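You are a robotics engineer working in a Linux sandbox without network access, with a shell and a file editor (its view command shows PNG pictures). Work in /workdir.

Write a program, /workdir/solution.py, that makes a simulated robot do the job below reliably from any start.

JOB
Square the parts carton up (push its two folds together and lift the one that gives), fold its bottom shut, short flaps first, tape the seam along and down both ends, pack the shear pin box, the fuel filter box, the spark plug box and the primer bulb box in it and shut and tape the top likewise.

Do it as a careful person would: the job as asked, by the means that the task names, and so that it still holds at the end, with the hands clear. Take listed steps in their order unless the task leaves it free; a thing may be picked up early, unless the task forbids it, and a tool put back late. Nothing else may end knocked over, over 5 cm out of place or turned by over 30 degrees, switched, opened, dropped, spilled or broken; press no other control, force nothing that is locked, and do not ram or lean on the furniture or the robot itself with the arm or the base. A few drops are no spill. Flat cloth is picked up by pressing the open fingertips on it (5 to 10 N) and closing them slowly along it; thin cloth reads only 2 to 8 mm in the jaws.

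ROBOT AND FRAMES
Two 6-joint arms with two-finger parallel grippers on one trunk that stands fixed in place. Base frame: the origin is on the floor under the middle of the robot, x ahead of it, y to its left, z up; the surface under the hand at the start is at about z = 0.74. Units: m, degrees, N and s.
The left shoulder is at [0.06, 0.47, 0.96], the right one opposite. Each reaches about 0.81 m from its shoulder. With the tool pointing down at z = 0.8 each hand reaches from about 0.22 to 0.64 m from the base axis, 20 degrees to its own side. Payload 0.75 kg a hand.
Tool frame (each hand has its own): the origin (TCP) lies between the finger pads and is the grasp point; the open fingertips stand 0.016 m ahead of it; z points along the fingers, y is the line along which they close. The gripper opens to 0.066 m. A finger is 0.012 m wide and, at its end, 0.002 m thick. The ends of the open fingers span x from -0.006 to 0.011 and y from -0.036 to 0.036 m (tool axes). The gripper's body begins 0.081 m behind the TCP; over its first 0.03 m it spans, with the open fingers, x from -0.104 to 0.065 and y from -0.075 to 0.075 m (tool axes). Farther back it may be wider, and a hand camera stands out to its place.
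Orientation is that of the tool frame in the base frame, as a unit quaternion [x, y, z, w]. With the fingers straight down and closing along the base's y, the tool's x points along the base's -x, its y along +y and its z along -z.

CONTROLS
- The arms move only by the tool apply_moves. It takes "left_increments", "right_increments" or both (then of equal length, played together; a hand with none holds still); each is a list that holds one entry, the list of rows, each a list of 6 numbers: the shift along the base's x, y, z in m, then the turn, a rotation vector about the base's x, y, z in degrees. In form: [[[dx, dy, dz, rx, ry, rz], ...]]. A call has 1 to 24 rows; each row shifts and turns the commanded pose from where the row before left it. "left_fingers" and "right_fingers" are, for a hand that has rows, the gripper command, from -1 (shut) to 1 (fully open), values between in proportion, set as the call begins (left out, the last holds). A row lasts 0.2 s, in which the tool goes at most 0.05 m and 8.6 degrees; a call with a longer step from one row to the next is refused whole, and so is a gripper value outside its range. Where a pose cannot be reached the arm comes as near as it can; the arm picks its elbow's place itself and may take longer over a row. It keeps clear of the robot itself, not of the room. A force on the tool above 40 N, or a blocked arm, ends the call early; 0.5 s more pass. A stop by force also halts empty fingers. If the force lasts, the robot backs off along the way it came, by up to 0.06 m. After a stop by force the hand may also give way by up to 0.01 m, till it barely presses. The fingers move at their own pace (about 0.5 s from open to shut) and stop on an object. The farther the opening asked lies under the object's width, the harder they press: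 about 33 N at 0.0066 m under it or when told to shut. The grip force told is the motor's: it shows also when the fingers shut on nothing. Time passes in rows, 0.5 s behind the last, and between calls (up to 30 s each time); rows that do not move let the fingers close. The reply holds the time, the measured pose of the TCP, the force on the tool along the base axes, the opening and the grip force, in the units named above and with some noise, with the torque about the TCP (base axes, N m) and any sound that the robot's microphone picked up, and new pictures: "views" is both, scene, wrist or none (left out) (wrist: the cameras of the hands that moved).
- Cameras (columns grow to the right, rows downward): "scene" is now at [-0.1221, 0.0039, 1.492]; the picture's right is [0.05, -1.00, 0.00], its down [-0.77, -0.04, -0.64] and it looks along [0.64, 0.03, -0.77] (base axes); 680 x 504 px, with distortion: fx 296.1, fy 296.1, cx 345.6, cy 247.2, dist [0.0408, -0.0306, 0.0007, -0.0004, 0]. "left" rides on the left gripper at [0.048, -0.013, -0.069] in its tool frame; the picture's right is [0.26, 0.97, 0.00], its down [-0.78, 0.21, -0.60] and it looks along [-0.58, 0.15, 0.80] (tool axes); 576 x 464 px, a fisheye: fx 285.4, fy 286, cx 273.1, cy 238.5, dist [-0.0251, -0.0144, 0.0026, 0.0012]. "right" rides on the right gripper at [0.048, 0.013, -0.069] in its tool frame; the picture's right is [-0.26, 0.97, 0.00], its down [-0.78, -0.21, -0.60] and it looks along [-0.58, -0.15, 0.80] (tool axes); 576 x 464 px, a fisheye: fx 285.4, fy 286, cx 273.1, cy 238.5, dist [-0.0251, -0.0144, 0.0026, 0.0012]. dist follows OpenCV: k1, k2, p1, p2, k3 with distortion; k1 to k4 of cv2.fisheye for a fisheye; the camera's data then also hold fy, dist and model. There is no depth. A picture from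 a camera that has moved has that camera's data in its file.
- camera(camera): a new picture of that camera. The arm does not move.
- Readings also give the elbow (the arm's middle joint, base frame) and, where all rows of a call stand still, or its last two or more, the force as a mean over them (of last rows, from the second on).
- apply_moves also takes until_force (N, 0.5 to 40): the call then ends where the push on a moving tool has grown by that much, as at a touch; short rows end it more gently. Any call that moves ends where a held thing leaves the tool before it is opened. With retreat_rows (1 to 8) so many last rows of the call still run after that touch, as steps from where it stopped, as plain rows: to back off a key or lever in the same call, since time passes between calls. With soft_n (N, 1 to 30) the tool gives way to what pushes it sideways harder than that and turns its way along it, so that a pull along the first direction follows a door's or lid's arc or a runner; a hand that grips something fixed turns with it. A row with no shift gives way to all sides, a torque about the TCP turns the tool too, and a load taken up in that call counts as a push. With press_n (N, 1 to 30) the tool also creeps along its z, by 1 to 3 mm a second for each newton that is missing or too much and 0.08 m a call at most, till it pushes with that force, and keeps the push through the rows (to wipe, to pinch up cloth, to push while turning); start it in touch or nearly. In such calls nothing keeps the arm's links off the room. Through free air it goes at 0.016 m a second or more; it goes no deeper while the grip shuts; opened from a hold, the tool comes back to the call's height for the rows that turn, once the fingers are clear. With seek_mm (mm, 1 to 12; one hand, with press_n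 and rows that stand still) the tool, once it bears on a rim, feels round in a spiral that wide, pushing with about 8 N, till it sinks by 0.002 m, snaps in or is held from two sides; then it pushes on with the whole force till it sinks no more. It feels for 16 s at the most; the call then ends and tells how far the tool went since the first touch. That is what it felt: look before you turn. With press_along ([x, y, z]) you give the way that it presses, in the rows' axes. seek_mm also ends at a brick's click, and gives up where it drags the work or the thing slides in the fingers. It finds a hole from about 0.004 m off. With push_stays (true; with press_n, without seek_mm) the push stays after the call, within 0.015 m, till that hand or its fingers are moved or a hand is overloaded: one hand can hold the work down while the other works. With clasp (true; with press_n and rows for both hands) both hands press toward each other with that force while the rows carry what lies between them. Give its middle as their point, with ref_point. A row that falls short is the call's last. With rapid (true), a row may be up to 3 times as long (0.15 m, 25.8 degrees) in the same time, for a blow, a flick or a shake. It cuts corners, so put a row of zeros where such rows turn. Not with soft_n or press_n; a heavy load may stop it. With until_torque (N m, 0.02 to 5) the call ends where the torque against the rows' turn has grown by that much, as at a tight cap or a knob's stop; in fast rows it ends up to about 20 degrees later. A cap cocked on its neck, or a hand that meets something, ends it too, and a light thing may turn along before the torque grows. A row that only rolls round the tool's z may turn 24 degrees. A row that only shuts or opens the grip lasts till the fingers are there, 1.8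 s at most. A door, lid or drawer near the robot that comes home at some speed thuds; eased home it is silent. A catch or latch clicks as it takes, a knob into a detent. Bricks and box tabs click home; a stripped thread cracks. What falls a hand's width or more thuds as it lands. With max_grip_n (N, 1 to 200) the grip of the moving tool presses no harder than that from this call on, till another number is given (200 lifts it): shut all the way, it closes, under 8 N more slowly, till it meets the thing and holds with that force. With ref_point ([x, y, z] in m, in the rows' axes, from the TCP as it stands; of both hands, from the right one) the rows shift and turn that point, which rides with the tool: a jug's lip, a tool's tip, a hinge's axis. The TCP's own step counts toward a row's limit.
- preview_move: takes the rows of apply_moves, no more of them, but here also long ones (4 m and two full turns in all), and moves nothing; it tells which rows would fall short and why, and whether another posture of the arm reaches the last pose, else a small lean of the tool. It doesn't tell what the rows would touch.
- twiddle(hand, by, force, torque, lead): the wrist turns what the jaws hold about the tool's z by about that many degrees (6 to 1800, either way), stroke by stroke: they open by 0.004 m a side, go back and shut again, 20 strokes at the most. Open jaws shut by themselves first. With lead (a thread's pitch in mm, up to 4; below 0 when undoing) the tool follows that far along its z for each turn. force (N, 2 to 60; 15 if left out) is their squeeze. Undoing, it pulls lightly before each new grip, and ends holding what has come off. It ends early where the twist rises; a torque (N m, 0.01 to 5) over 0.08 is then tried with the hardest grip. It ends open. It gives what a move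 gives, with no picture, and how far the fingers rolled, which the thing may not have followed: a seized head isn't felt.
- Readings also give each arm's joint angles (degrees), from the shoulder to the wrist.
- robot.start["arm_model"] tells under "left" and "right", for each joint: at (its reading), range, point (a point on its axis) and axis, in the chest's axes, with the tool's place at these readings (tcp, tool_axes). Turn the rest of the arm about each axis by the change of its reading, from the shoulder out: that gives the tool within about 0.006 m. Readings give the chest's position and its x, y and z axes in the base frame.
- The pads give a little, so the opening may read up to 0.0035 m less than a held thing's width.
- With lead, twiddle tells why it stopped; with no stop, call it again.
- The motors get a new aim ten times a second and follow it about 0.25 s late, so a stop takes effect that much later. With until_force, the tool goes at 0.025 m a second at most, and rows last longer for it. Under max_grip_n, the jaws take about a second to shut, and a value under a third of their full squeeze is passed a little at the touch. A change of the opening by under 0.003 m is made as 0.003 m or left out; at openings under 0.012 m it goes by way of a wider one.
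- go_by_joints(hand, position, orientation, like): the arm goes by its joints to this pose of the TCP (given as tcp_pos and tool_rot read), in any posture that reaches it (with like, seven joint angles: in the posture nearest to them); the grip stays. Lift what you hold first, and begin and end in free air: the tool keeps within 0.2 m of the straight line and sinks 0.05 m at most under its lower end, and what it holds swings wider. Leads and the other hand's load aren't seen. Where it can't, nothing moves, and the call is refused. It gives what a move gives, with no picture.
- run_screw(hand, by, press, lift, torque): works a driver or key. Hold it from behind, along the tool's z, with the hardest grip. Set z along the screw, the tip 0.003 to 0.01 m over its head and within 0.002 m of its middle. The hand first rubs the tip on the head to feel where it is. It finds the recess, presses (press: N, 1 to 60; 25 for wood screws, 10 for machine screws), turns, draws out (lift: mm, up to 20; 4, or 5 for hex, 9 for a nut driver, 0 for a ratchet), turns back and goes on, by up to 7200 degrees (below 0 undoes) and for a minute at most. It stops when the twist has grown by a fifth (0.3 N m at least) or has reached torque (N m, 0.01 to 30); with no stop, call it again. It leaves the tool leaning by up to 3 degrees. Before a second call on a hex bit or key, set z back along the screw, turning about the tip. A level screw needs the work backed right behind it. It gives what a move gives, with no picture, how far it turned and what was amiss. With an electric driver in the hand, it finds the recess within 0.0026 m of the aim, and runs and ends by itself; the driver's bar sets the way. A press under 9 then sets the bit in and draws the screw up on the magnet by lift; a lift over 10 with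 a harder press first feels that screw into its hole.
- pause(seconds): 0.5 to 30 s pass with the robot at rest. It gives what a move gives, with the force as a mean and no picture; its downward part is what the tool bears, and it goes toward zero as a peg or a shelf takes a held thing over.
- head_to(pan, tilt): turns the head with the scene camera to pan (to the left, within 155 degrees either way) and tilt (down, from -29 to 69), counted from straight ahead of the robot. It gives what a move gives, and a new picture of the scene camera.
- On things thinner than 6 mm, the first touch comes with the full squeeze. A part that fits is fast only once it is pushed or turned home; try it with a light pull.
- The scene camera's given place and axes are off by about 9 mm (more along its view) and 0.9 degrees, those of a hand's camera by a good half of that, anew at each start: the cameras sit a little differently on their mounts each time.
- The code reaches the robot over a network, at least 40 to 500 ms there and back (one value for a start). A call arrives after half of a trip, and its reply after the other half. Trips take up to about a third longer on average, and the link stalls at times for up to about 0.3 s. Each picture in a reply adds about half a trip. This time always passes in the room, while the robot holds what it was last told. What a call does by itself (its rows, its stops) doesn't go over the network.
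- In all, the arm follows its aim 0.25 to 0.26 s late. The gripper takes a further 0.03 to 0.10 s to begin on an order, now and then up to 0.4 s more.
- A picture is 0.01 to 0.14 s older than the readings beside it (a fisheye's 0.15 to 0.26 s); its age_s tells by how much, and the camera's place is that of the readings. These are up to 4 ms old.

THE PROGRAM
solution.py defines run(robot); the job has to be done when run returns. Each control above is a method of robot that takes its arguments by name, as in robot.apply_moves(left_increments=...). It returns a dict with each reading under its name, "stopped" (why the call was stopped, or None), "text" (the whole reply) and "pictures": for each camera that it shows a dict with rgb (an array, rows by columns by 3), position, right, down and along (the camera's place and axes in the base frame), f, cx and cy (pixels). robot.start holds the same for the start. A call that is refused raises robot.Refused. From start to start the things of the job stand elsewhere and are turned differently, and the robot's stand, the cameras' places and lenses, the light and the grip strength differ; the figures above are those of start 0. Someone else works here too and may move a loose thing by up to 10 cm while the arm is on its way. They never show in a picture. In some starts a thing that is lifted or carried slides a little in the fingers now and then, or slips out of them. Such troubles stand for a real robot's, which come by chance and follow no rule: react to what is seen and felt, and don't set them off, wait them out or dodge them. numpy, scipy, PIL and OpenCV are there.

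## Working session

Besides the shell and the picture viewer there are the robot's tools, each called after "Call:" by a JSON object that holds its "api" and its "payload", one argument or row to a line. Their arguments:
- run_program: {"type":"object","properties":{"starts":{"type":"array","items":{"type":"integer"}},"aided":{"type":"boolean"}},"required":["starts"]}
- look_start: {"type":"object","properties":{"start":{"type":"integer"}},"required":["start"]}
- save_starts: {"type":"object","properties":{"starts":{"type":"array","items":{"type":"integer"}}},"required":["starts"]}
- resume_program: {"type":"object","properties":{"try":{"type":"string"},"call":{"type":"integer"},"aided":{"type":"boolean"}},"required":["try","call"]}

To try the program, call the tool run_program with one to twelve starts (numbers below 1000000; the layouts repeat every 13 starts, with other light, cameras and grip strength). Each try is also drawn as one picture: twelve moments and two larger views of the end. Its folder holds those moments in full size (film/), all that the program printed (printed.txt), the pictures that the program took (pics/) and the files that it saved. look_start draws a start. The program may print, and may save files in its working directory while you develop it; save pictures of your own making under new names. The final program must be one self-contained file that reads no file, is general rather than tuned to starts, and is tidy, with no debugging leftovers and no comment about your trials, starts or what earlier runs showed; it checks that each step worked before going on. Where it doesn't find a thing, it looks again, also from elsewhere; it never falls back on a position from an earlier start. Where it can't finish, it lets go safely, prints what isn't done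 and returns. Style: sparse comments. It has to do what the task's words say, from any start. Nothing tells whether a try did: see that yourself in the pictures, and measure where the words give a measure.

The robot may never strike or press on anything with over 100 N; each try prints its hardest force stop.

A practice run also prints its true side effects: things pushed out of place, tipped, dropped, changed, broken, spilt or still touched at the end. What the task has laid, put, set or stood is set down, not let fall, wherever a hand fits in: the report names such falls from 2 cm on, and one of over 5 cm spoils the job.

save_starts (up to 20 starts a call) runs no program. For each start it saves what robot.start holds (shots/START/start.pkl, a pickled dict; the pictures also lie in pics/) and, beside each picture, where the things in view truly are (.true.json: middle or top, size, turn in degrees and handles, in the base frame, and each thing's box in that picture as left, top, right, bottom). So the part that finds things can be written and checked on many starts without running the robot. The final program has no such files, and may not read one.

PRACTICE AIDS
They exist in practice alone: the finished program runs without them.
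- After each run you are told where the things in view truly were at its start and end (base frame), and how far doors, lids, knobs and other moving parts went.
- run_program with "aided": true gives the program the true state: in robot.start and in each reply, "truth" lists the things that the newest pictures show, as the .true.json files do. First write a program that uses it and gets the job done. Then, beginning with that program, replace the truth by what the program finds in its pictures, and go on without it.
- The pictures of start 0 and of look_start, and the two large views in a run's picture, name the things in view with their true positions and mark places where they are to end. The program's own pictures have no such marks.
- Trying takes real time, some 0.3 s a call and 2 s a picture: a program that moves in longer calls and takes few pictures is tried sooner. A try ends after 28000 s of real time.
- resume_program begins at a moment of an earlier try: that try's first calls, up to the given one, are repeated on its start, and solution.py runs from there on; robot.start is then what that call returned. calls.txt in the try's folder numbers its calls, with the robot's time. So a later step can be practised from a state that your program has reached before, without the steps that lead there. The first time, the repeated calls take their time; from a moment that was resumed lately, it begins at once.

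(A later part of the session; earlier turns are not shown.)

```bash
cd /workdir; cat dev/core.py
```

```text
import cv2
import numpy as np
from scipy.optimize import least_squares
from scipy.spatial.transform import Rotation

# ---------------------------------------------------------------- geometry

X, Y, Z = np.eye(3)
HANDS = ('left', 'right')
SIDE = {'left': 1, 'right': -1}


class Failed(Exception):
    pass


def vec(*v):
    return np.array(v, float)


def norm(v):
    return np.linalg.norm(v, axis=-1)


def unit(v):
    v = np.asarray(v, float)
    return v / norm(v)[..., None]


def skew(v):
    return np.cross(np.eye(3), np.asarray(v)[..., None, :])


def rot(axis, deg):
    k, a = skew(axis), np.radians(deg)
    return np.eye(3) + np.sin(a) * k + (1 - np.cos(a)) * k @ k


def turn(v):
    return Rotation.from_rotvec(np.radians(v)).as_matrix()


def turn_of(R):
    return np.degrees(Rotation.from_matrix(R).as_rotvec())


def wrap(a, period=360):
    return (a + period / 2) % period - period / 2


def heading(v):
    return np.degrees(np.arctan2(v[1], v[0]))


def cosd(a):
    return np.cos(np.radians(a))


def sind(a):
    return np.sin(np.radians(a))


def frame(z, x):
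    z = unit(z)
    x = unit(x - z * (x @ z))
    return np.column_stack([x, np.cross(z, x), z])


DOWN = frame(-Z, -X)


def aim(head, tilt=0, roll=0):
    """Tool tilted from straight down toward a heading, then rolled about its own axis."""
    return rot(Z, head) @ rot(Y, -tilt) @ DOWN @ rot(Z, roll)


# ---------------------------------------------------------------- arm model

UPPER, BEND, FORE, HAND = np.hypot(.3, .06), np.degrees(np.arctan2(.06, .3)), .3, .1997
LEVEL = frame(X, -Z)
LIMITS = np.array([[-175, 175], [-104, 70], [2, 178], [-175, 175], [-105, 126], [-175, 175.]])


def shoulder(hand):
    return vec(.06, .47 * SIDE[hand], .96)


def chain(hand, q):
    """Tool pose, and the axis and a point of every joint."""
    s, top = SIDE[hand], shoulder(hand)
    waist = rot(Z, -s * q[0])
    elbow = top + waist @ rot(Y, q[1] + BEND)[:, 2] * UPPER
    fore = waist @ rot(Y, q[1] + q[2] - 90)
    wrist = elbow + fore[:, 0] * FORE
    rolled = fore @ rot(X, -s * q[3])
    R = rolled @ rot(Y, q[4]) @ rot(X, -s * q[5]) @ LEVEL
    axes = np.array([-s * Z, waist[:, 1], waist[:, 1], -s * fore[:, 0], rolled[:, 1], -s * R[:, 2]])
    return wrist + R[:, 2] * HAND, R, axes, np.array([top, top, elbow, wrist, wrist, wrist])


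def forward(hand, q):
    return chain(hand, q)[:2]


def inverse(hand, p, R, near=None):
    """Joint angles nearest to `near` (wrist bent down without it), or None beyond the arm's length."""
    s, w = SIDE[hand], p - R[:, 2] * HAND - shoulder(hand)
    d = norm(w)
    if not .05 < d < UPPER + FORE - 1e-4:
        return None
    q1 = -s * heading(w)
    q2 = np.degrees(np.arctan2(np.hypot(w[0], w[1]), w[2])
                    - np.arccos((UPPER ** 2 + d * d - FORE ** 2) / (2 * UPPER * d))) - BEND
    q3 = 180 - np.degrees(np.arccos((UPPER ** 2 + FORE ** 2 - d * d) / (2 * UPPER * FORE))) + BEND
    M = (rot(Z, -s * q1) @ rot(Y, q2 + q3 - 90)).T @ R @ LEVEL.T
    q = vec(q1, q2, q3, -s * np.degrees(np.arctan2(M[1, 0], -M[2, 0])),
            np.degrees(np.arccos(np.clip(M[0, 0], -1, 1))), -s * np.degrees(np.arctan2(M[0, 1], M[0, 2])))
    if near is None:
        return q
    both = [near + wrap(a - near) for a in (q, q * (1, 1, 1, 1, -1, 1) + (0, 0, 0, 180, 0, 180))]
    return min(both, key=lambda a: norm(a - near))


def margin(q):
    return -99 if q is None else min((q - LIMITS[:, 0]).min(), (LIMITS[:, 1] - q).min())


def weight_torques(hand, q):
    p, R, axes, at = chain(hand, q)
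    top, elbow, wrist = at[1:4]
    masses = [(.8, top + .7 * (elbow - top), 1), (.35, elbow + .4 * (wrist - elbow), 2),
              (.4, elbow + .8 * (wrist - elbow), 3), (.25, wrist + .04 * R[:, 2], 4),
              (.55, wrist + R @ vec(-.01, 0, .1), 5)]
    return sum((axes * np.cross(c - at, -9.81 * m * Z)).sum(1) * (np.arange(6) <= last) for m, c, last in masses)


def trail(hand, q, way):
    """How far the soft joints rest from their command, given the way each last moved."""
    load = weight_torques(hand, q)
    sag = vec(0, .11, -.41, 0, .1, 0) + vec(0, .19, .133, .94, .5, 0) * load
    return sag - way * (vec(.17, .55, .3, .2, .2, .25) + vec(0, .078, 0, 0, 0, 0) * np.abs(load))


STIFFNESS = vec(2.75, 4.6, 4.0, 1.25, 1.4, .4)
FREE = np.zeros(6)


def wrench(force, lever):
    return np.r_[force, np.cross(lever, force)]


class Arm:
    offset = mount = bias = way = push = FREE
    load = 0, np.zeros(3)

    def __init__(self, hand):
        self.hand = hand
        self.q = self.sent = None

    def command(self, q, way):
        p, R, axes, at = chain(self.hand, q)
        w = self.push + wrench(self.load[0] * Z, R @ self.load[1])
        give = (axes * (np.cross(p - at, w[:3]) + w[3:])).sum(1) / STIFFNESS
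        return forward(self.hand, q - self.offset - trail(self.hand, q, way) + self.bias + give)


def reading(reply, hand):
    return (np.array(reply[hand + '_tcp_pos']), Rotation.from_quat(reply[hand + '_tool_rot']).as_matrix(),
            np.delete(reply[hand + '_joint angles'], 2))


def corrected(hand, p, R, q, offset):
    (p0, R0), (p1, R1) = forward(hand, q), forward(hand, q + offset)
    return p + p1 - p0, R1 @ R0.T @ R


class View:
    """A hand camera's picture with its calibrated place."""

    def __init__(self, hand, picture, reply):
        self.hand, self.rgb = hand, picture['rgb']
        self.f, self.c = vec(picture['f'], picture.get('fy', picture['f'])), vec(picture['cx'], picture['cy'])
        self.dist = np.array(picture['dist'], float)
        self.read = reading(reply, hand)
        self.width = reply[hand + '_gripper_width']
        axes = np.column_stack([picture[k] for k in ('right', 'down', 'along')])
        p, R, _ = self.read
        self.seat = R.T @ (picture['position'] - p), R.T @ Rotation.from_matrix(axes).as_matrix()
        self.place(np.zeros(6), np.zeros(6))

    def place(self, offset, mount):
        p, R = self.tool = corrected(self.hand, *self.read, offset)
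        self.p = p + R @ (self.seat[0] + mount[:3])
        self.R = R @ turn(mount[3:]) @ self.seat[1]
        return self

    def bend(self, t):
        return 1 + np.polyval(np.r_[self.dist[::-1], 0], t * t)

    def project(self, points):
        c = (points - self.p) @ self.R
        r = norm(c[..., :2]) + 1e-12
        t = np.minimum(np.arctan2(r, c[..., 2]), 1.5)
        return c[..., :2] * (t * self.bend(t) / r)[..., None] * self.f + self.c

    def bearing(self, pixels):
        m = (pixels - self.c) / self.f
        r = t = norm(m) + 1e-12
        for _ in range(6):
            t = r / self.bend(t)
        return np.concatenate([m * (np.sin(t) / r)[..., None], np.cos(t)[..., None]], -1)

    def on_level(self, pixels, z):
        ray = self.bearing(pixels) @ self.R.T
        return self.p + ray * ((z - self.p[2]) / ray[..., 2])[..., None]


class Robot:
    """Moves the hands through true poses, making up for joint offsets, sag and friction."""

    def __init__(self, robot):
        self.api, self.reply = robot, robot.start
        self.arm = {h: Arm(h) for h in HANDS}
        for h in HANDS:
            self.resync(h)

    def call(self, name, **args):
        self.reply = getattr(self.api, name)(**args)
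        return self.reply

    def joints(self, hand):
        return reading(self.reply, hand)[2] + self.arm[hand].offset

    def pose(self, hand):
        return corrected(hand, *reading(self.reply, hand), self.arm[hand].offset)

    def goal(self, hand):
        return forward(hand, self.arm[hand].q)

    def width(self, hand):
        return self.reply[hand + '_gripper_width']

    def resync(self, hand):
        arm = self.arm[hand]
        arm.q, arm.way, arm.bias, arm.push = self.joints(hand), FREE, FREE, FREE
        arm.sent = arm.command(arm.q, 0)

    def anchor(self, hand, q):
        """Go by joints, which also makes the controller's aim known exactly."""
        arm = self.arm[hand]
        arm.q, arm.way, arm.bias, arm.push = q, FREE, FREE, FREE
        p, R = arm.sent = arm.command(q, 0)
        self.call('go_by_joints', hand=hand, position=p.tolist(),
                  orientation=Rotation.from_matrix(R).as_quat().tolist(), like=np.insert(q, 2, 0).tolist())

    def play(self, tracks, fingers=None, hold=2, **extra):
        """Run joint tracks of equal length together; False if the robot stopped short."""
        aims = {}
        for h, track in tracks.items():
            arm, aims[h] = self.arm[h], []
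            for stop in track:
                q, arm.push = stop[:6], stop[6:] if len(stop) > 6 else FREE
                arm.way = np.clip(arm.way + (q - arm.q) / .15, -1, 1)
                arm.q = q
                aims[h].append(arm.command(q, arm.way))
            aims[h] += aims[h][-1:] * (hold - 1) + [arm.command(arm.q, 0)] * (hold > 0)
        rows = {h: [] for h in tracks}
        for step in zip(*aims.values()):
            moves = {}
            for h, (p, R) in zip(aims, step):
                arm = self.arm[h]
                moves[h] = np.r_[p - arm.sent[0], turn_of(R @ arm.sent[1].T)]
                arm.sent = p, R
            n = 1 + int(max(max(norm(m[:3]) / .049, norm(m[3:]) / 8.5) for m in moves.values()))
            for h in rows:
                rows[h] += [(moves[h] / n).tolist()] * n
        grips = {h + '_fingers': float(v) for h, v in (fingers or {}).items()}
        for i in range(0, len(rows[h]), 24):
            self.call('apply_moves', **{h + '_increments': [r[i:i + 24]] for h, r in rows.items()}, **grips, **extra)
            if self.reply['stopped']:
                for h in tracks:
                    self.resync(h)
                return False
        return True

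    def trace(self, paths, step=.02, spin=6):
        """Joint tracks along straight lines through each hand's poses, which may carry a push."""
        q, push = {h: self.arm[h].q for h in paths}, {h: self.arm[h].push for h in paths}
        tracks = {h: [] for h in paths}
        for poses in zip(*paths.values()):
            legs = {}
            for h, (p, R, *rest) in zip(paths, poses):
                p0, R0 = forward(h, q[h])
                legs[h] = p0, R0, p - p0, turn_of(R @ R0.T), (rest[0] if rest else FREE) - push[h]
            n = 1 + int(max(max(norm(d) / step, norm(w) / spin, norm(f[:3]) / 3)
                            for _, _, d, w, f in legs.values()) - 1e-6)
            for h, (p0, R0, d, w, f) in legs.items():
                for t in np.arange(1, n + 1) / n:
                    q[h], push[h] = inverse(h, p0 + t * d, turn(t * w) @ R0, q[h]), push[h] + f / n
                    if margin(q[h]) < 0:
                        raise Failed(f'the {h} hand does not reach {np.round(p0 + t * d, 3)}')
                    tracks[h].append(np.r_[q[h], push[h]])
        return tracks

    def follow(self, paths, step=.02, spin=6, **extra):
        return self.play(self.trace(paths, step, spin), **extra)

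    def move(self, hand, p=None, R=None, push=FREE, grip=None, **extra):
        p0, R0 = self.goal(hand)
        pose = p0 if p is None else p, R0 if R is None else R, push
        return self.follow({hand: [pose]}, fingers=None if grip is None else {hand: grip}, **extra)

    def shift(self, hand, by, **extra):
        return self.move(hand, self.goal(hand)[0] + by, **extra)

    def swing(self, targets, **extra):
        """Straight in joint space."""
        n = 1 + int(max((np.abs(q - self.arm[h].q) / vec(4, 4, 5, 7, 7, 8)).max() for h, q in targets.items()))
        return self.play({h: np.linspace(self.arm[h].q, q, n + 1)[1:] for h, q in targets.items()}, **extra)

    def settle(self, *hands, within=.001):
        """Trim the command till hands that hang free are where they should be."""
        for _ in range(3):
            off = [h for h in hands if norm(self.pose(h)[0] - self.goal(h)[0]) > within]
            if not off:
                return
            for h in off:
                arm = self.arm[h]
                miss = inverse(h, *self.goal(h), arm.q) - inverse(h, *self.pose(h), arm.q)
                arm.way = np.clip(miss / .1, -1, 1)
                arm.bias = np.clip(arm.bias + .6 * miss, -3, 3)
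            self.play({h: [self.arm[h].q] for h in off}, hold=3)

    def look(self, *hands):
        reply = self.call('pause', seconds=.5)
        return [View(h, self.api.camera(camera=h)['pictures'][h], reply).place(self.arm[h].offset, self.arm[h].mount)
                for h in hands]


# ---------------------------------------------------------------- calibration

SURVEY = [(.27, .45, 1.08, -10, -10, 0), (.26, .40, 1.08, 80, 55, 130), (.35, .16, 1.04, 80, 60, 100),
          (.40, .35, 1.12, 40, 55, -150), (.38, .15, 1.06, -30, -20, 20), (.30, .20, 1.12, 40, -10, 30),
          (.25, .29, 1.12, -10, 65, -150), (.32, .17, 1.03, -30, 60, 140), (.40, .17, 1.05, -20, -20, -110),
          (.40, .32, 1.06, 35, -20, 0)]


def survey_joints(hand, x, y, z, head, tilt, roll):
    s = SIDE[hand]
    return inverse(hand, vec(x, s * y, z), aim(-s * head, tilt, -s * roll))


def survey(bot):
    views = []
    for k, stop in enumerate(SURVEY):
        targets = {h: survey_joints(h, *stop) for h in HANDS}
        if k == 0:
            for h in HANDS:
                p, R = bot.goal(h)
                bot.move(h, vec(p[0], p[1], 1.08), grip=1, step=.04, hold=0)
                bot.anchor(h, targets[h])
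        else:
            bot.swing(targets)
        views += bot.look(*HANDS)
    return views


def clear_pixels(views):
    """Where pictures taken with open fingers show the room, not the fingers or the lens rim."""
    bright = np.array([cv2.GaussianBlur(v.rgb.max(2), (0, 0), 1) for v in views])
    level = np.median(bright, 0)
    return level > .5 * np.percentile(level, 80)


def feature_tracks(views, features, tolerance):
    parent = {}

    def root(a):
        while parent.setdefault(a, a) != a:
            parent[a] = a = parent[parent[a]]
        return a

    for i, (rays, marks) in enumerate(features):
        for j, (rays2, marks2) in enumerate(features[:i]):
            alike = marks @ marks2.T
            best = alike.argmax(1)
            gap = 1 - np.partition(alike, -2, 1)[:, -2:]
            a = np.flatnonzero((alike.argmax(0)[best] == np.arange(len(best))) & (gap[:, 1] < .58 * gap[:, 0]))
            n = np.cross(unit(views[j].p - views[i].p), rays[a] @ views[i].R.T)
            a = a[np.abs((n * (rays2[best[a]] @ views[j].R.T)).sum(1)) < tolerance * np.maximum(norm(n), .2)]
            if tolerance > .02 and len(a) > 10:
                flat = [r[:, :2] / r[:, 2:] for r in (rays[a], rays2[best[a]])]
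                keep = cv2.findEssentialMat(*flat, np.eye(3), cv2.RANSAC, .999, .005)[1]
                a = a[keep[:, 0] > 0] if keep is not None else a[:0]
            if len(a) > 8:
                for k in a:
                    first = root((i, k))
                    parent[first] = root((j, best[k]))
    groups = {}
    for a in list(parent):
        groups.setdefault(root(a), []).append(a)
    groups = [g for g in groups.values() if len(g) > 2 and len({i for i, _ in g}) == len(g)]
    seen = [(i, n, features[i][0][k]) for n, g in enumerate(groups) for i, k in g]
    if len(groups) < 60:
        raise Failed('the cameras show too little to calibrate the arms')
    return [np.array(column) for column in zip(*seen)]


def adjust(views, state, cam, point, rays):
    """Bundle adjustment of joint offsets, camera mounts and a small slack of every view."""
    n, m = len(views), point.max() + 1
    sigma = np.r_[([3] * 6 + [.005] * 3 + [.5] * 3) * 2, ([.0005] * 3 + [.07] * 3) * n]

    def total(index, size, values):
        out = np.zeros((size,) + values.shape[1:])
        np.add.at(out, index, values)
        return out

    points = None
    for k in range(16):
        chain_rule = np.zeros((n, 6, len(state)))
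        for i, v in enumerate(views):
            a, own = 12 * HANDS.index(v.hand), slice(24 + 6 * i, 30 + 6 * i)
            v.place(state[a:a + 6], state[a + 6:a + 12] + state[own])
            _, R, axes, at = chain(v.hand, v.read[2] + state[a:a + 6])
            chain_rule[i, :, a:a + 6] = np.radians(np.c_[np.cross(axes, v.p - at), axes].T)
            chain_rule[i, :, a + 6:a + 12] = chain_rule[i, :, own] = np.kron(np.diag([1, np.radians(1)]), R)
        eyes = np.array([v.p for v in views])[cam]
        r = np.einsum('nij,nj->ni', np.array([v.R for v in views])[cam], rays)
        if points is None:
            across = np.eye(3) - r[:, :, None] * r[:, None]
            points = np.linalg.solve(total(point, m, across) + 1e-9 * np.eye(3),
                                     total(point, m, across @ eyes[..., None]))[..., 0]
        far = norm(points[point] - eyes)
        u = (points[point] - eyes) / far[:, None]
        miss = (u - r)[..., None]
        w = ((far > .1) / (1 + (norm(u - r) / max(.002, .04 * .65 ** k)) ** 2) / .002 ** 2)[:, None, None]
        by_point = (np.eye(3) - u[:, :, None] * u[:, None]) / far[:, None, None]
        by_cam = np.concatenate([-by_point, skew(r)], 2)
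        wp, wc = w * by_point.transpose(0, 2, 1), w * by_cam.transpose(0, 2, 1)
        spread = np.linalg.inv(total(point, m, wp @ by_point) + 30 * np.eye(3))
        pull = total(point, m, wp @ miss)[..., 0]
        link = np.zeros((n, 6, m, 3))
        link[cam, :, point] = wc @ by_point
        eased = np.einsum('nimj,mjk->nimk', link, spread).reshape(6 * n, -1)
        link, J = link.reshape(6 * n, -1), chain_rule.reshape(6 * n, -1)
        H = -eased @ link.T
        for i, block in enumerate(total(cam, n, wc @ by_cam)):
            H[6 * i:6 * i + 6, 6 * i:6 * i + 6] += block
        g = total(cam, n, wc @ miss).ravel() - eased @ pull.ravel()
        step = -np.linalg.solve(J.T @ H @ J + np.diag(sigma ** -2), J.T @ g + state / sigma ** 2)
        points = points - np.einsum('mij,mj->mi', spread, pull + (link.T @ J @ step).reshape(m, 3))
        state = state + step
    good = norm(u - r) < .004
    return state, points[np.bincount(point, good) > 2], good.mean()


def calibrate(views):
    """Joint offsets and camera mounts of both arms, and the points seen in the room."""
    sift = cv2.SIFT_create(1500, contrastThreshold=.02, enable_precise_upscale=True)
    clear = {h: clear_pixels([v for v in views if v.hand == h]) for h in HANDS}
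    features = []
    for v in views:
        mask = cv2.erode(clear[v.hand].astype(np.uint8), np.ones((9, 9)))
        spots, marks = sift.detectAndCompute(cv2.cvtColor(v.rgb, cv2.COLOR_RGB2GRAY), mask)
        small = np.array([s.size < 12 for s in spots])
        features.append((v.bearing(np.array([s.pt for s in spots])[small]),
                         np.sqrt(marks / marks.sum(1, keepdims=True))[small]))
    state = np.zeros(24 + 6 * len(views))
    for tolerance in (.2, .007):
        state, points, share = adjust(views, state, *feature_tracks(views, features, tolerance))
    if share < .6:
        raise Failed('the pictures do not agree on the calibration of the arms')
    return state[:24].reshape(2, 2, 6), points
```

```bash
cd /workdir; cat dev/see.py; cat dev/t6.py dev/data.py
```

```text
from dataclasses import dataclass, replace
from itertools import product
from scipy.optimize import minimize
from core import *

# ---------------------------------------------------------------- shapes

BOXES = {'shear pin box': ('green', (.066, .044, .024)), 'fuel filter box': ('yellow', (.075, .040, .036)),
         'spark plug box': ('blue', (.090, .026, .026)), 'primer bulb box': ('red', (.052, .036, .032))}
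LONG, WIDE, HIGH, FLAP = .104, .074, .048, .07
LEAFLET = vec(.0965, .21, .265)
CORNERS = np.array(list(product((-1, 1), repeat=3)), float)


@dataclass
class Block:
    c: np.ndarray
    R: np.ndarray
    half: np.ndarray

    @property
    def yaw(self):
        return heading(self.R[:, 0])

    def corners(self):
        return self.c + CORNERS * self.half @ self.R.T

    def distance(self, points):
        d = np.abs((points - self.c) @ self.R) - self.half
        return norm(np.maximum(d, 0)) + np.minimum(d.max(-1), 0)


@dataclass
class Carton:
    """R holds the long walls' direction, the direction across them and the tube's axis toward the end in work."""
    c: np.ndarray
    R: np.ndarray
    alpha: float = 90
    flaps: tuple = (0, 0, 0)
    other_end: float = 0

    @property
    def yaw(self):
        return heading(self.R[:, 0])

    def panels(self):
        a, n = self.R[:, 0], self.R[:, 2]
        b = self.R @ vec(cosd(self.alpha), sind(self.alpha), 0)
        short, left, right = self.flaps
        out = []
        for mid, half, hinge, angle in ((LONG * a, WIDE * b, HIGH - .004, short), (-LONG * a, WIDE * b, HIGH - .004, short),
                                        (WIDE * b, LONG * a, HIGH, left), (-WIDE * b, LONG * a, HIGH, right)):
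            inward = np.cross(unit(half), n)
            inward *= -np.sign(inward @ mid)
            ends = np.array([half, -half])
            out.append(mid + np.r_[ends + hinge * n, ends[::-1] - hinge * n])
            for s, bend in ((1, angle), (-1, self.other_end)):
                root = mid + ends - .005 * unit(ends) + s * hinge * n
                out.append(np.r_[root, root[::-1] + FLAP * (s * n * cosd(bend) + inward * sind(bend))])
        return self.c + np.array(out)


def flat_carton(x, y, yaw, z):
    return [Block(vec(x, y, z + .006), rot(Z, yaw), vec(.171, .117, .006)).corners()]


def ring(r, n=14):
    return r * np.array([[cosd(a), sind(a), 0] for a in np.arange(n) * 360 / n])


ROLL, ROLLER, HANDLE = vec(.037, .0105, 0), vec(.141, -.05, 0), vec(-.0936, -.018, 0)
GUN_PARTS = [ROLL + np.r_[ring(.052) - .024 * Z, ring(.052) + .024 * Z], HANDLE + CORNERS * (.06, .0115, .013)]


def leaflet_front(x, y, yaw, z):
    d, w, h = LEAFLET
    return vec(x, y, z) + np.array([[-d, -w, 0], [-d, w, 0], [0, w, h], [0, -w, h]]) @ rot(Z, yaw).T


# ---------------------------------------------------------------- vision

# direction in the plane of log(red / green) and log(green / blue), its spread, and the least saturation
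HUES = {'card': (57, 15, .18), 'tape': (59, 12, .68), 'green': (143, 25, .3), 'yellow': (79, 11, .65),
        'blue': (228, 28, .22), 'red': (12, 17, .5), 'gun': (34, 38, .5)}


def colours(rgb, table):
    """Hue, saturation and brightness, measured against the table's colour."""
    level = np.log((rgb.astype(np.float32) + 8) / (np.float32(table) + 8))
    u, v = level[..., 0] - level[..., 1], level[..., 1] - level[..., 2]
    return np.degrees(np.arctan2(v, u)), np.hypot(u, v), np.exp(level.max(-1))


def evidence(rgb, table, kind):
    """From -1 to 1: whether each pixel has this kind of colour. Dark and glaring pixels tell nothing."""
    hue, strength, light = colours(rgb, table)
    if kind == 'table':
        return np.clip(np.minimum((.1 - strength) / .03, (.2 - np.abs(np.log(light))) / .05), -1, 1)
    if kind == 'paper':
        return np.clip(np.minimum((light - 1.25) / .08, (.25 - strength) / .05), -1, 1) * (light > .6)
    centre, spread, least = HUES[kind]
    w = np.clip(np.minimum((spread - np.abs(wrap(hue - centre))) / 4, (strength / least - 1) / .3), -1, 1)
    return w * np.where(w > 0, light > .42, (light > .62) & ((light < 1.4) | (kind == 'card') | (strength > least)))


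class Sight:
    """A picture straightened around a point, with each pixel's evidence for one kind of colour."""
    SIZE = 280

    def __init__(self, view, centre, radius, kind, scene):
        self.p, self.R = view.p, frame(centre - view.p, view.R[:, 0])
        self.k = self.SIZE / 2 / min(radius / norm(centre - view.p), 1.3)
        g = (np.arange(self.SIZE) - self.SIZE / 2) / self.k
        rays = np.dstack([*np.meshgrid(g, g), np.ones((self.SIZE,) * 2)]) @ self.R.T
        rgb, clear = scene.sample(view, self.p + rays)
        self.w = (evidence(rgb, scene.colour[view.hand], kind) * clear).astype(np.float32)
        if kind == 'card':
            self.w *= scene.backs(self.p, rays)

    def mask(self, solids):
        mask = np.zeros(self.w.shape, np.uint8)
        for corners in solids:
            c = (corners - self.p) @ self.R
            u = (c[:, :2] / np.maximum(c[:, 2:], .02) * self.k + self.SIZE / 2) * 16
            cv2.fillConvexPoly(mask, cv2.convexHull(u.astype(np.int32)), 1, cv2.LINE_8, 4)
        return mask

    def score(self, solids):
        mask = self.mask(solids)
        return cv2.mean(self.w, mask)[0] * cv2.countNonZero(mask)


def fit(sights, shape, guesses, scale, start=None):
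    """Parameters for which the outlines of shape(*parameters) best cover the evidence."""
    def cost(t):
        solids = shape(*t * scale)
        return -sum(s.score(solids) for s in sights)

    def descend(t, size, rounds):
        simplex = t + size * np.r_[np.zeros((1, len(t))), np.eye(len(t))]
        return minimize(cost, t, method='Nelder-Mead',
                        options=dict(initial_simplex=simplex, xatol=.02, fatol=2, maxfev=rounds * len(t))).x

    scale = np.array(scale, float)
    best = min((descend(np.array(g) / scale, 1, 25) for g in guesses), key=cost)
    for size in (-1, .4, -.2):
        best = descend(best, size, 50)
    return best * scale


def agreement(sights, solids):
    """Share of the evidence in and just round the outlines that they explain, and how much of them is seen."""
    hit = miss = seen = area = 0
    for s in sights:
        mask = s.mask(solids) > 0
        rim = (cv2.dilate(mask.astype(np.uint8), np.ones((25, 25))) > 0) & ~mask
        hit += np.maximum(s.w[mask], 0).sum()
        miss += np.maximum(-s.w[mask], 0).sum() + np.maximum(s.w[rim], 0).sum()
        seen = max(seen, np.abs(s.w[mask]).sum() / (mask.sum() + 1))
    return hit / (hit + miss + 1), seen


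class Scene:
    """What the hand cameras have found on the table."""
    CELL = .004
    GRID = np.dstack([*np.meshgrid(np.arange(.1, 1.2, CELL), np.arange(-1, 1, CELL), indexing='ij')])

    def __init__(self, views, points):
        self.z, self.table, self.leaflet, self.gun, self.boxes = .745, None, None, None, {}
        self.clear = {h: cv2.erode(clear_pixels([v for v in views if v.hand == h]).astype(np.uint8), np.ones((7, 7)))
                      for h in HANDS}
        self.find_table(views)
        self.find_leaflet(views, points)

    def sample(self, view, points):
        u = view.project(points).astype(np.float32)
        return cv2.remap(view.rgb, u, None, cv2.INTER_LINEAR), cv2.remap(self.clear[view.hand], u, None, cv2.INTER_NEAREST)

    def level(self, height):
        return np.dstack([self.GRID, np.full(self.GRID.shape[:2], self.z + height)])

    def plan(self, views, kind, height):
        """Mean evidence for a colour on a level over the table, as a map."""
        total = count = 0
        points = self.level(height)
        for v in views:
            rgb, clear = self.sample(v, points)
            w = evidence(rgb, self.colour[v.hand], kind) * clear
            total, count = total + w, count + np.abs(w)
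        return total / (count + .3)

    def blobs(self, mask, width):
        """Centre, size and heading of the patches that are this wide, largest first."""
        n = int(width / self.CELL) | 1
        mask = cv2.morphologyEx(mask.astype(np.uint8), cv2.MORPH_OPEN, cv2.getStructuringElement(cv2.MORPH_ELLIPSE, (n, n)))
        found = []
        for outline in sorted(cv2.findContours(mask, cv2.RETR_EXTERNAL, cv2.CHAIN_APPROX_SIMPLE)[0],
                              key=cv2.contourArea, reverse=True):
            c, size, angle = cv2.minAreaRect(self.GRID[outline[:, 0, 1], outline[:, 0, 0]].astype(np.float32))
            found.append((vec(*c), vec(max(size), min(size)), angle + 90 * (size[0] < size[1])))
        return found

    def inland(self, points):
        """How far inside the table's edge."""
        return (self.table.half - np.abs((points - self.table.c) @ self.table.R))[..., :2].min(-1)

    def behind_leaflet(self, eye, rays):
        quad = leaflet_front(*self.leaflet, self.z)
        e, f = quad[1] - quad[0], quad[3] - quad[0]
        normal = np.cross(e, f)
        far = (quad[0] - eye) @ normal / (rays @ normal + 1e-12)
        hit = eye + rays * far[..., None] - quad.mean(0)
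        return (far > 0) & (np.abs(hit @ e) < .53 * e @ e) & (np.abs(hit @ f) < .53 * f @ f)

    def backs(self, eye, rays):
        """Which rays have the bare table behind them, where nothing looks like card."""
        def on_level(height):
            return eye + rays * ((self.z + height - eye[2]) / np.minimum(rays[..., 2:], -1e-3))

        plain = (self.inland(on_level(0)) > .008) & ~self.behind_leaflet(eye, rays)
        if self.gun:
            plain &= norm(on_level(.025) - self.gun.c - self.gun.R @ vec(.06, 0, 0)) > .105
        return plain

    def sights(self, views, centre, radius, kind, most=6):
        sights = [Sight(v, centre, radius, kind, self) for v in views
                  if unit(centre - v.p) @ v.R[:, 2] > .45]
        return sorted(sights, key=lambda s: -np.abs(s.w[70:210, 70:210]).mean() * s.R[2, 2] ** 2 / (.2 + norm(centre - s.p)))[:most]

    def find_table(self, views):
        points = self.level(0)
        near = norm(self.GRID - (.55, 0)) < .45
        self.colour = {}
        for h in HANDS:
            seen = [self.sample(v, points[::3, ::3]) for v in views if v.hand == h]
            rgb = np.concatenate([rgb[(clear > 0) & near[::3, ::3]] for rgb, clear in seen])
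            tries = rgb[::len(rgb) // 60]
            colour = max(tries, key=lambda c: evidence(rgb[::8], c, 'table').sum())
            for _ in range(3):
                colour = np.median(rgb[evidence(rgb, colour, 'table') > 0], 0)
            self.colour[h] = colour
        w = self.plan(views, 'table', 0).astype(np.float32)
        c, size, yaw = self.blobs(w > 0, .05)[0]
        cells, w = self.GRID[::2, ::2].reshape(-1, 2), (w[::2, ::2] + .3).ravel()

        def cost(t):
            inside = t[2:4] - np.abs((cells - t[:2]) @ rot(Z, t[4] * 100)[:2, :2])
            return -w @ np.clip(inside.min(1) / .016 + .5, 0, 1)

        t = minimize(cost, np.r_[c, size / 2, yaw / 100], method='Powell', options=dict(xtol=1e-3, direc=.03 * np.eye(5))).x
        self.table = Block(vec(*t[:2], self.z - .4), rot(Z, t[4] * 100), vec(*t[2:4], .4))

    def find_leaflet(self, views, points):
        p = points[(self.inland(points) > .03) & (np.abs(points[:, 2] - self.z - .14) < .12)]
        slope = LEAFLET[0] / LEAFLET[2]
        best = None
        for yaw in range(-120, 120):
            local = p @ rot(Z, yaw)
            foot = local[:, 0] - (p[:, 2] - self.z) * slope
            on = np.abs(foot[:, None] - foot) < .006
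            on = on[on.sum(1).argmax()]
            if best is None or on.sum() > best[0]:
                best = on.sum(), rot(Z, yaw) @ vec(np.median(foot[on]) + LEAFLET[0], np.percentile(local[on, 1], (2, 98)).mean(), 0), yaw
        _, c, yaw = best
        sights = self.sights(views, c + Z * (self.z + .1), .35, 'paper')
        for s in sights:
            s.w += .5 * (s.w < 0) * s.mask([leaflet_front(*c[:2], yaw, self.z)])
        along = rot(Z, yaw)[:, 1]
        shift, = fit(sights, lambda t: [leaflet_front(*(c + t * along)[:2], yaw, self.z)], [[0]], [.02])
        self.leaflet = (*(c + shift * along)[:2], yaw)

    def open_table(self, height):
        points = self.level(height)
        local = (points - vec(*self.leaflet[:2], 0)) @ rot(Z, self.leaflet[2])
        return (self.inland(points) > -.02) & ((local[..., 0] < -LEAFLET[0]) | (np.abs(local[..., 1]) > LEAFLET[1] + .02))

    def find_flat(self, views):
        """The flat carton's centre and the direction of the fold that will lift."""
        for c, size, yaw in self.blobs((self.plan(views, 'card', .01) > 0) & self.open_table(0), .08):
            sights = self.sights(views, vec(*c, self.z), .28, 'card', 8)
            x, y, yaw, z = fit(sights, flat_carton, [(*c, yaw, self.z)], (.01, .01, 3, .005))
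            share, seen = agreement(sights, flat_carton(x, y, yaw, z))
            if share < .85 or seen < .4:
                continue
            c, (e, n, _) = vec(x, y, z), rot(Z, yaw).T
            across = np.r_[-.11:-.055:.004, .055:.11:.004]
            points = c + .012 * Z + np.r_[-.06:.0601:.001][:, None, None] * e + across[:, None] * n
            profiles = []
            for v in views:
                rgb, clear = self.sample(v, points)
                if clear.all():
                    profile = rgb.mean((1, 2))
                    profiles.append(profile / np.median(profile))
            profile = np.mean(profiles, 0)
            return c, e * np.sign(profile[80:100].min() - profile[20:40].min()), share, profile[80:100].min(), profile[20:40].min()

    def find_gun(self, views):
        def shape(x, y, yaw):
            return [vec(x, y, self.z + .029) + part @ rot(Z, yaw).T for part in GUN_PARTS]

        for c, size, _ in self.blobs((self.plan(views, 'gun', .04) > 0) & self.open_table(0), .06):
            sights = self.sights(views, vec(*c, self.z + .03), .24, 'gun')
            guesses = [(*(vec(*c, 0) - rot(Z, yaw) @ ROLL)[:2], yaw) for yaw in range(0, 360, 10)]
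            guess = max(guesses, key=lambda g: sum(s.score(shape(*g)) for s in sights))
            x, y, yaw = fit(sights, shape, [guess], (.01, .01, 4))
            share, seen = agreement(sights, shape(x, y, yaw))
            if share > .6 and seen > .4:
                self.gun = Block(vec(x, y, self.z + .029), rot(Z, yaw), vec(.154, .063, .029))
                return self.gun, share

    def find_box(self, name, views):
        kind, size = BOXES[name]
        mask = cv2.morphologyEx((self.plan(views, kind, .022) > 0).astype(np.uint8), cv2.MORPH_CLOSE, np.ones((3, 3))) & self.open_table(0)
        if self.gun:
            mask &= np.minimum(norm(self.level(.029) - self.gun.c - self.gun.R @ ROLL) - .055,
                               Block(self.gun.c + self.gun.R @ HANDLE, self.gun.R, vec(.07, .022, 1)).distance(self.level(0))) > 0
        found = []
        for c, extent, yaw in self.blobs(mask, .012)[:3]:
            sights = self.sights(views, vec(*c, self.z + .015), .085, kind, 4)
            for order in ((0, 1, 2), (0, 2, 1)):
                half = np.array(size)[list(order)] / 2

                def block(x, y, yaw):
                    return Block(vec(x, y, self.z + half[2]), rot(Z, yaw), half)

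                box = block(*fit(sights, lambda *t: [block(*t).corners()], [(*c, yaw + k) for k in (0, 60, 120)], (.006, .006, 15)))
                share, seen = agreement(sights, [box.corners()])
                found.append((share * (seen > .3) - .03 * (order[1] == 2), box))
        share, box = max(found, key=lambda f: f[0], default=(0, None))
        if share > .6:
            self.boxes[name] = box
            return box, share
import sys
from data import *
from see import *
for S in map(int,sys.argv[1:]):
    v,T,cal,pts=load(S); t=time.time()
    sc=Scene(v,pts); t1=time.time()-t
    c,e,sh,p1,p2=sc.find_flat(v); sc.z=c[2]; g,gs=sc.find_gun(v)
    ec=unit(np.subtract(T['back wall']['centre'],T['left wall']['centre'])*(1,1,0)); tc=np.array(T['back wall']['centre'])-.07*ec
    o=f"{S:2d} z{c[2]*1e3:.1f} flat{((c-tc)[:2]*1e3).round().astype(int)} {wrap(heading(e)-heading(ec)):.1f} {sh:.2f} {p1:.2f}/{p2:.2f} gun {gs:.2f}"
    d=lambda b,n,per: f"{((b.c-T[n]['centre']-(c-tc))[:2]*1e3).round().astype(int)}{wrap(b.yaw-T[n]['yaw']-wrap(heading(e)-heading(ec)),per):.0f}"
    o+=d(g,'red tape gun',360) if 'red tape gun' in T else f'{g.c.round(3)}{g.yaw:.0f}'
    for n in BOXES:
        r=sc.find_box(n,v); o+=f" {n[:2]}"+(d(r[0],n,180)+f" {r[1]:.2f}"+'!'*int(r[0].half[1]*2!=BOXES[n][1][1]) if r else ' NONE')
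    o+=f"\n     leaf {np.round(sc.leaflet,3)} {T.get('leaflet',{}).get('centre','')} table {sc.table.c[:2].round(2)} {sc.table.half[:2].round(3)} {sc.table.yaw:.0f} in(.3,0)={sc.inland(vec(.3,0,0)):.3f} t {t1:.1f} {time.time()-t:.1f}"
    print(o); sc.flat=c,e; pickle.dump(sc,open(f'../tmp/scene{S}.pkl','wb'))
from dbg import *
def load(S):
    v,T,cal,pts=pickle.load(open('/workdir/tmp/cal0.pkl' if S==0 else f'/workdir/runs/052_start{S}/survey.pkl','rb'))
    for x in v: x.place(*cal[HANDS.index(x.hand)])
    return v,T,cal,pts
```

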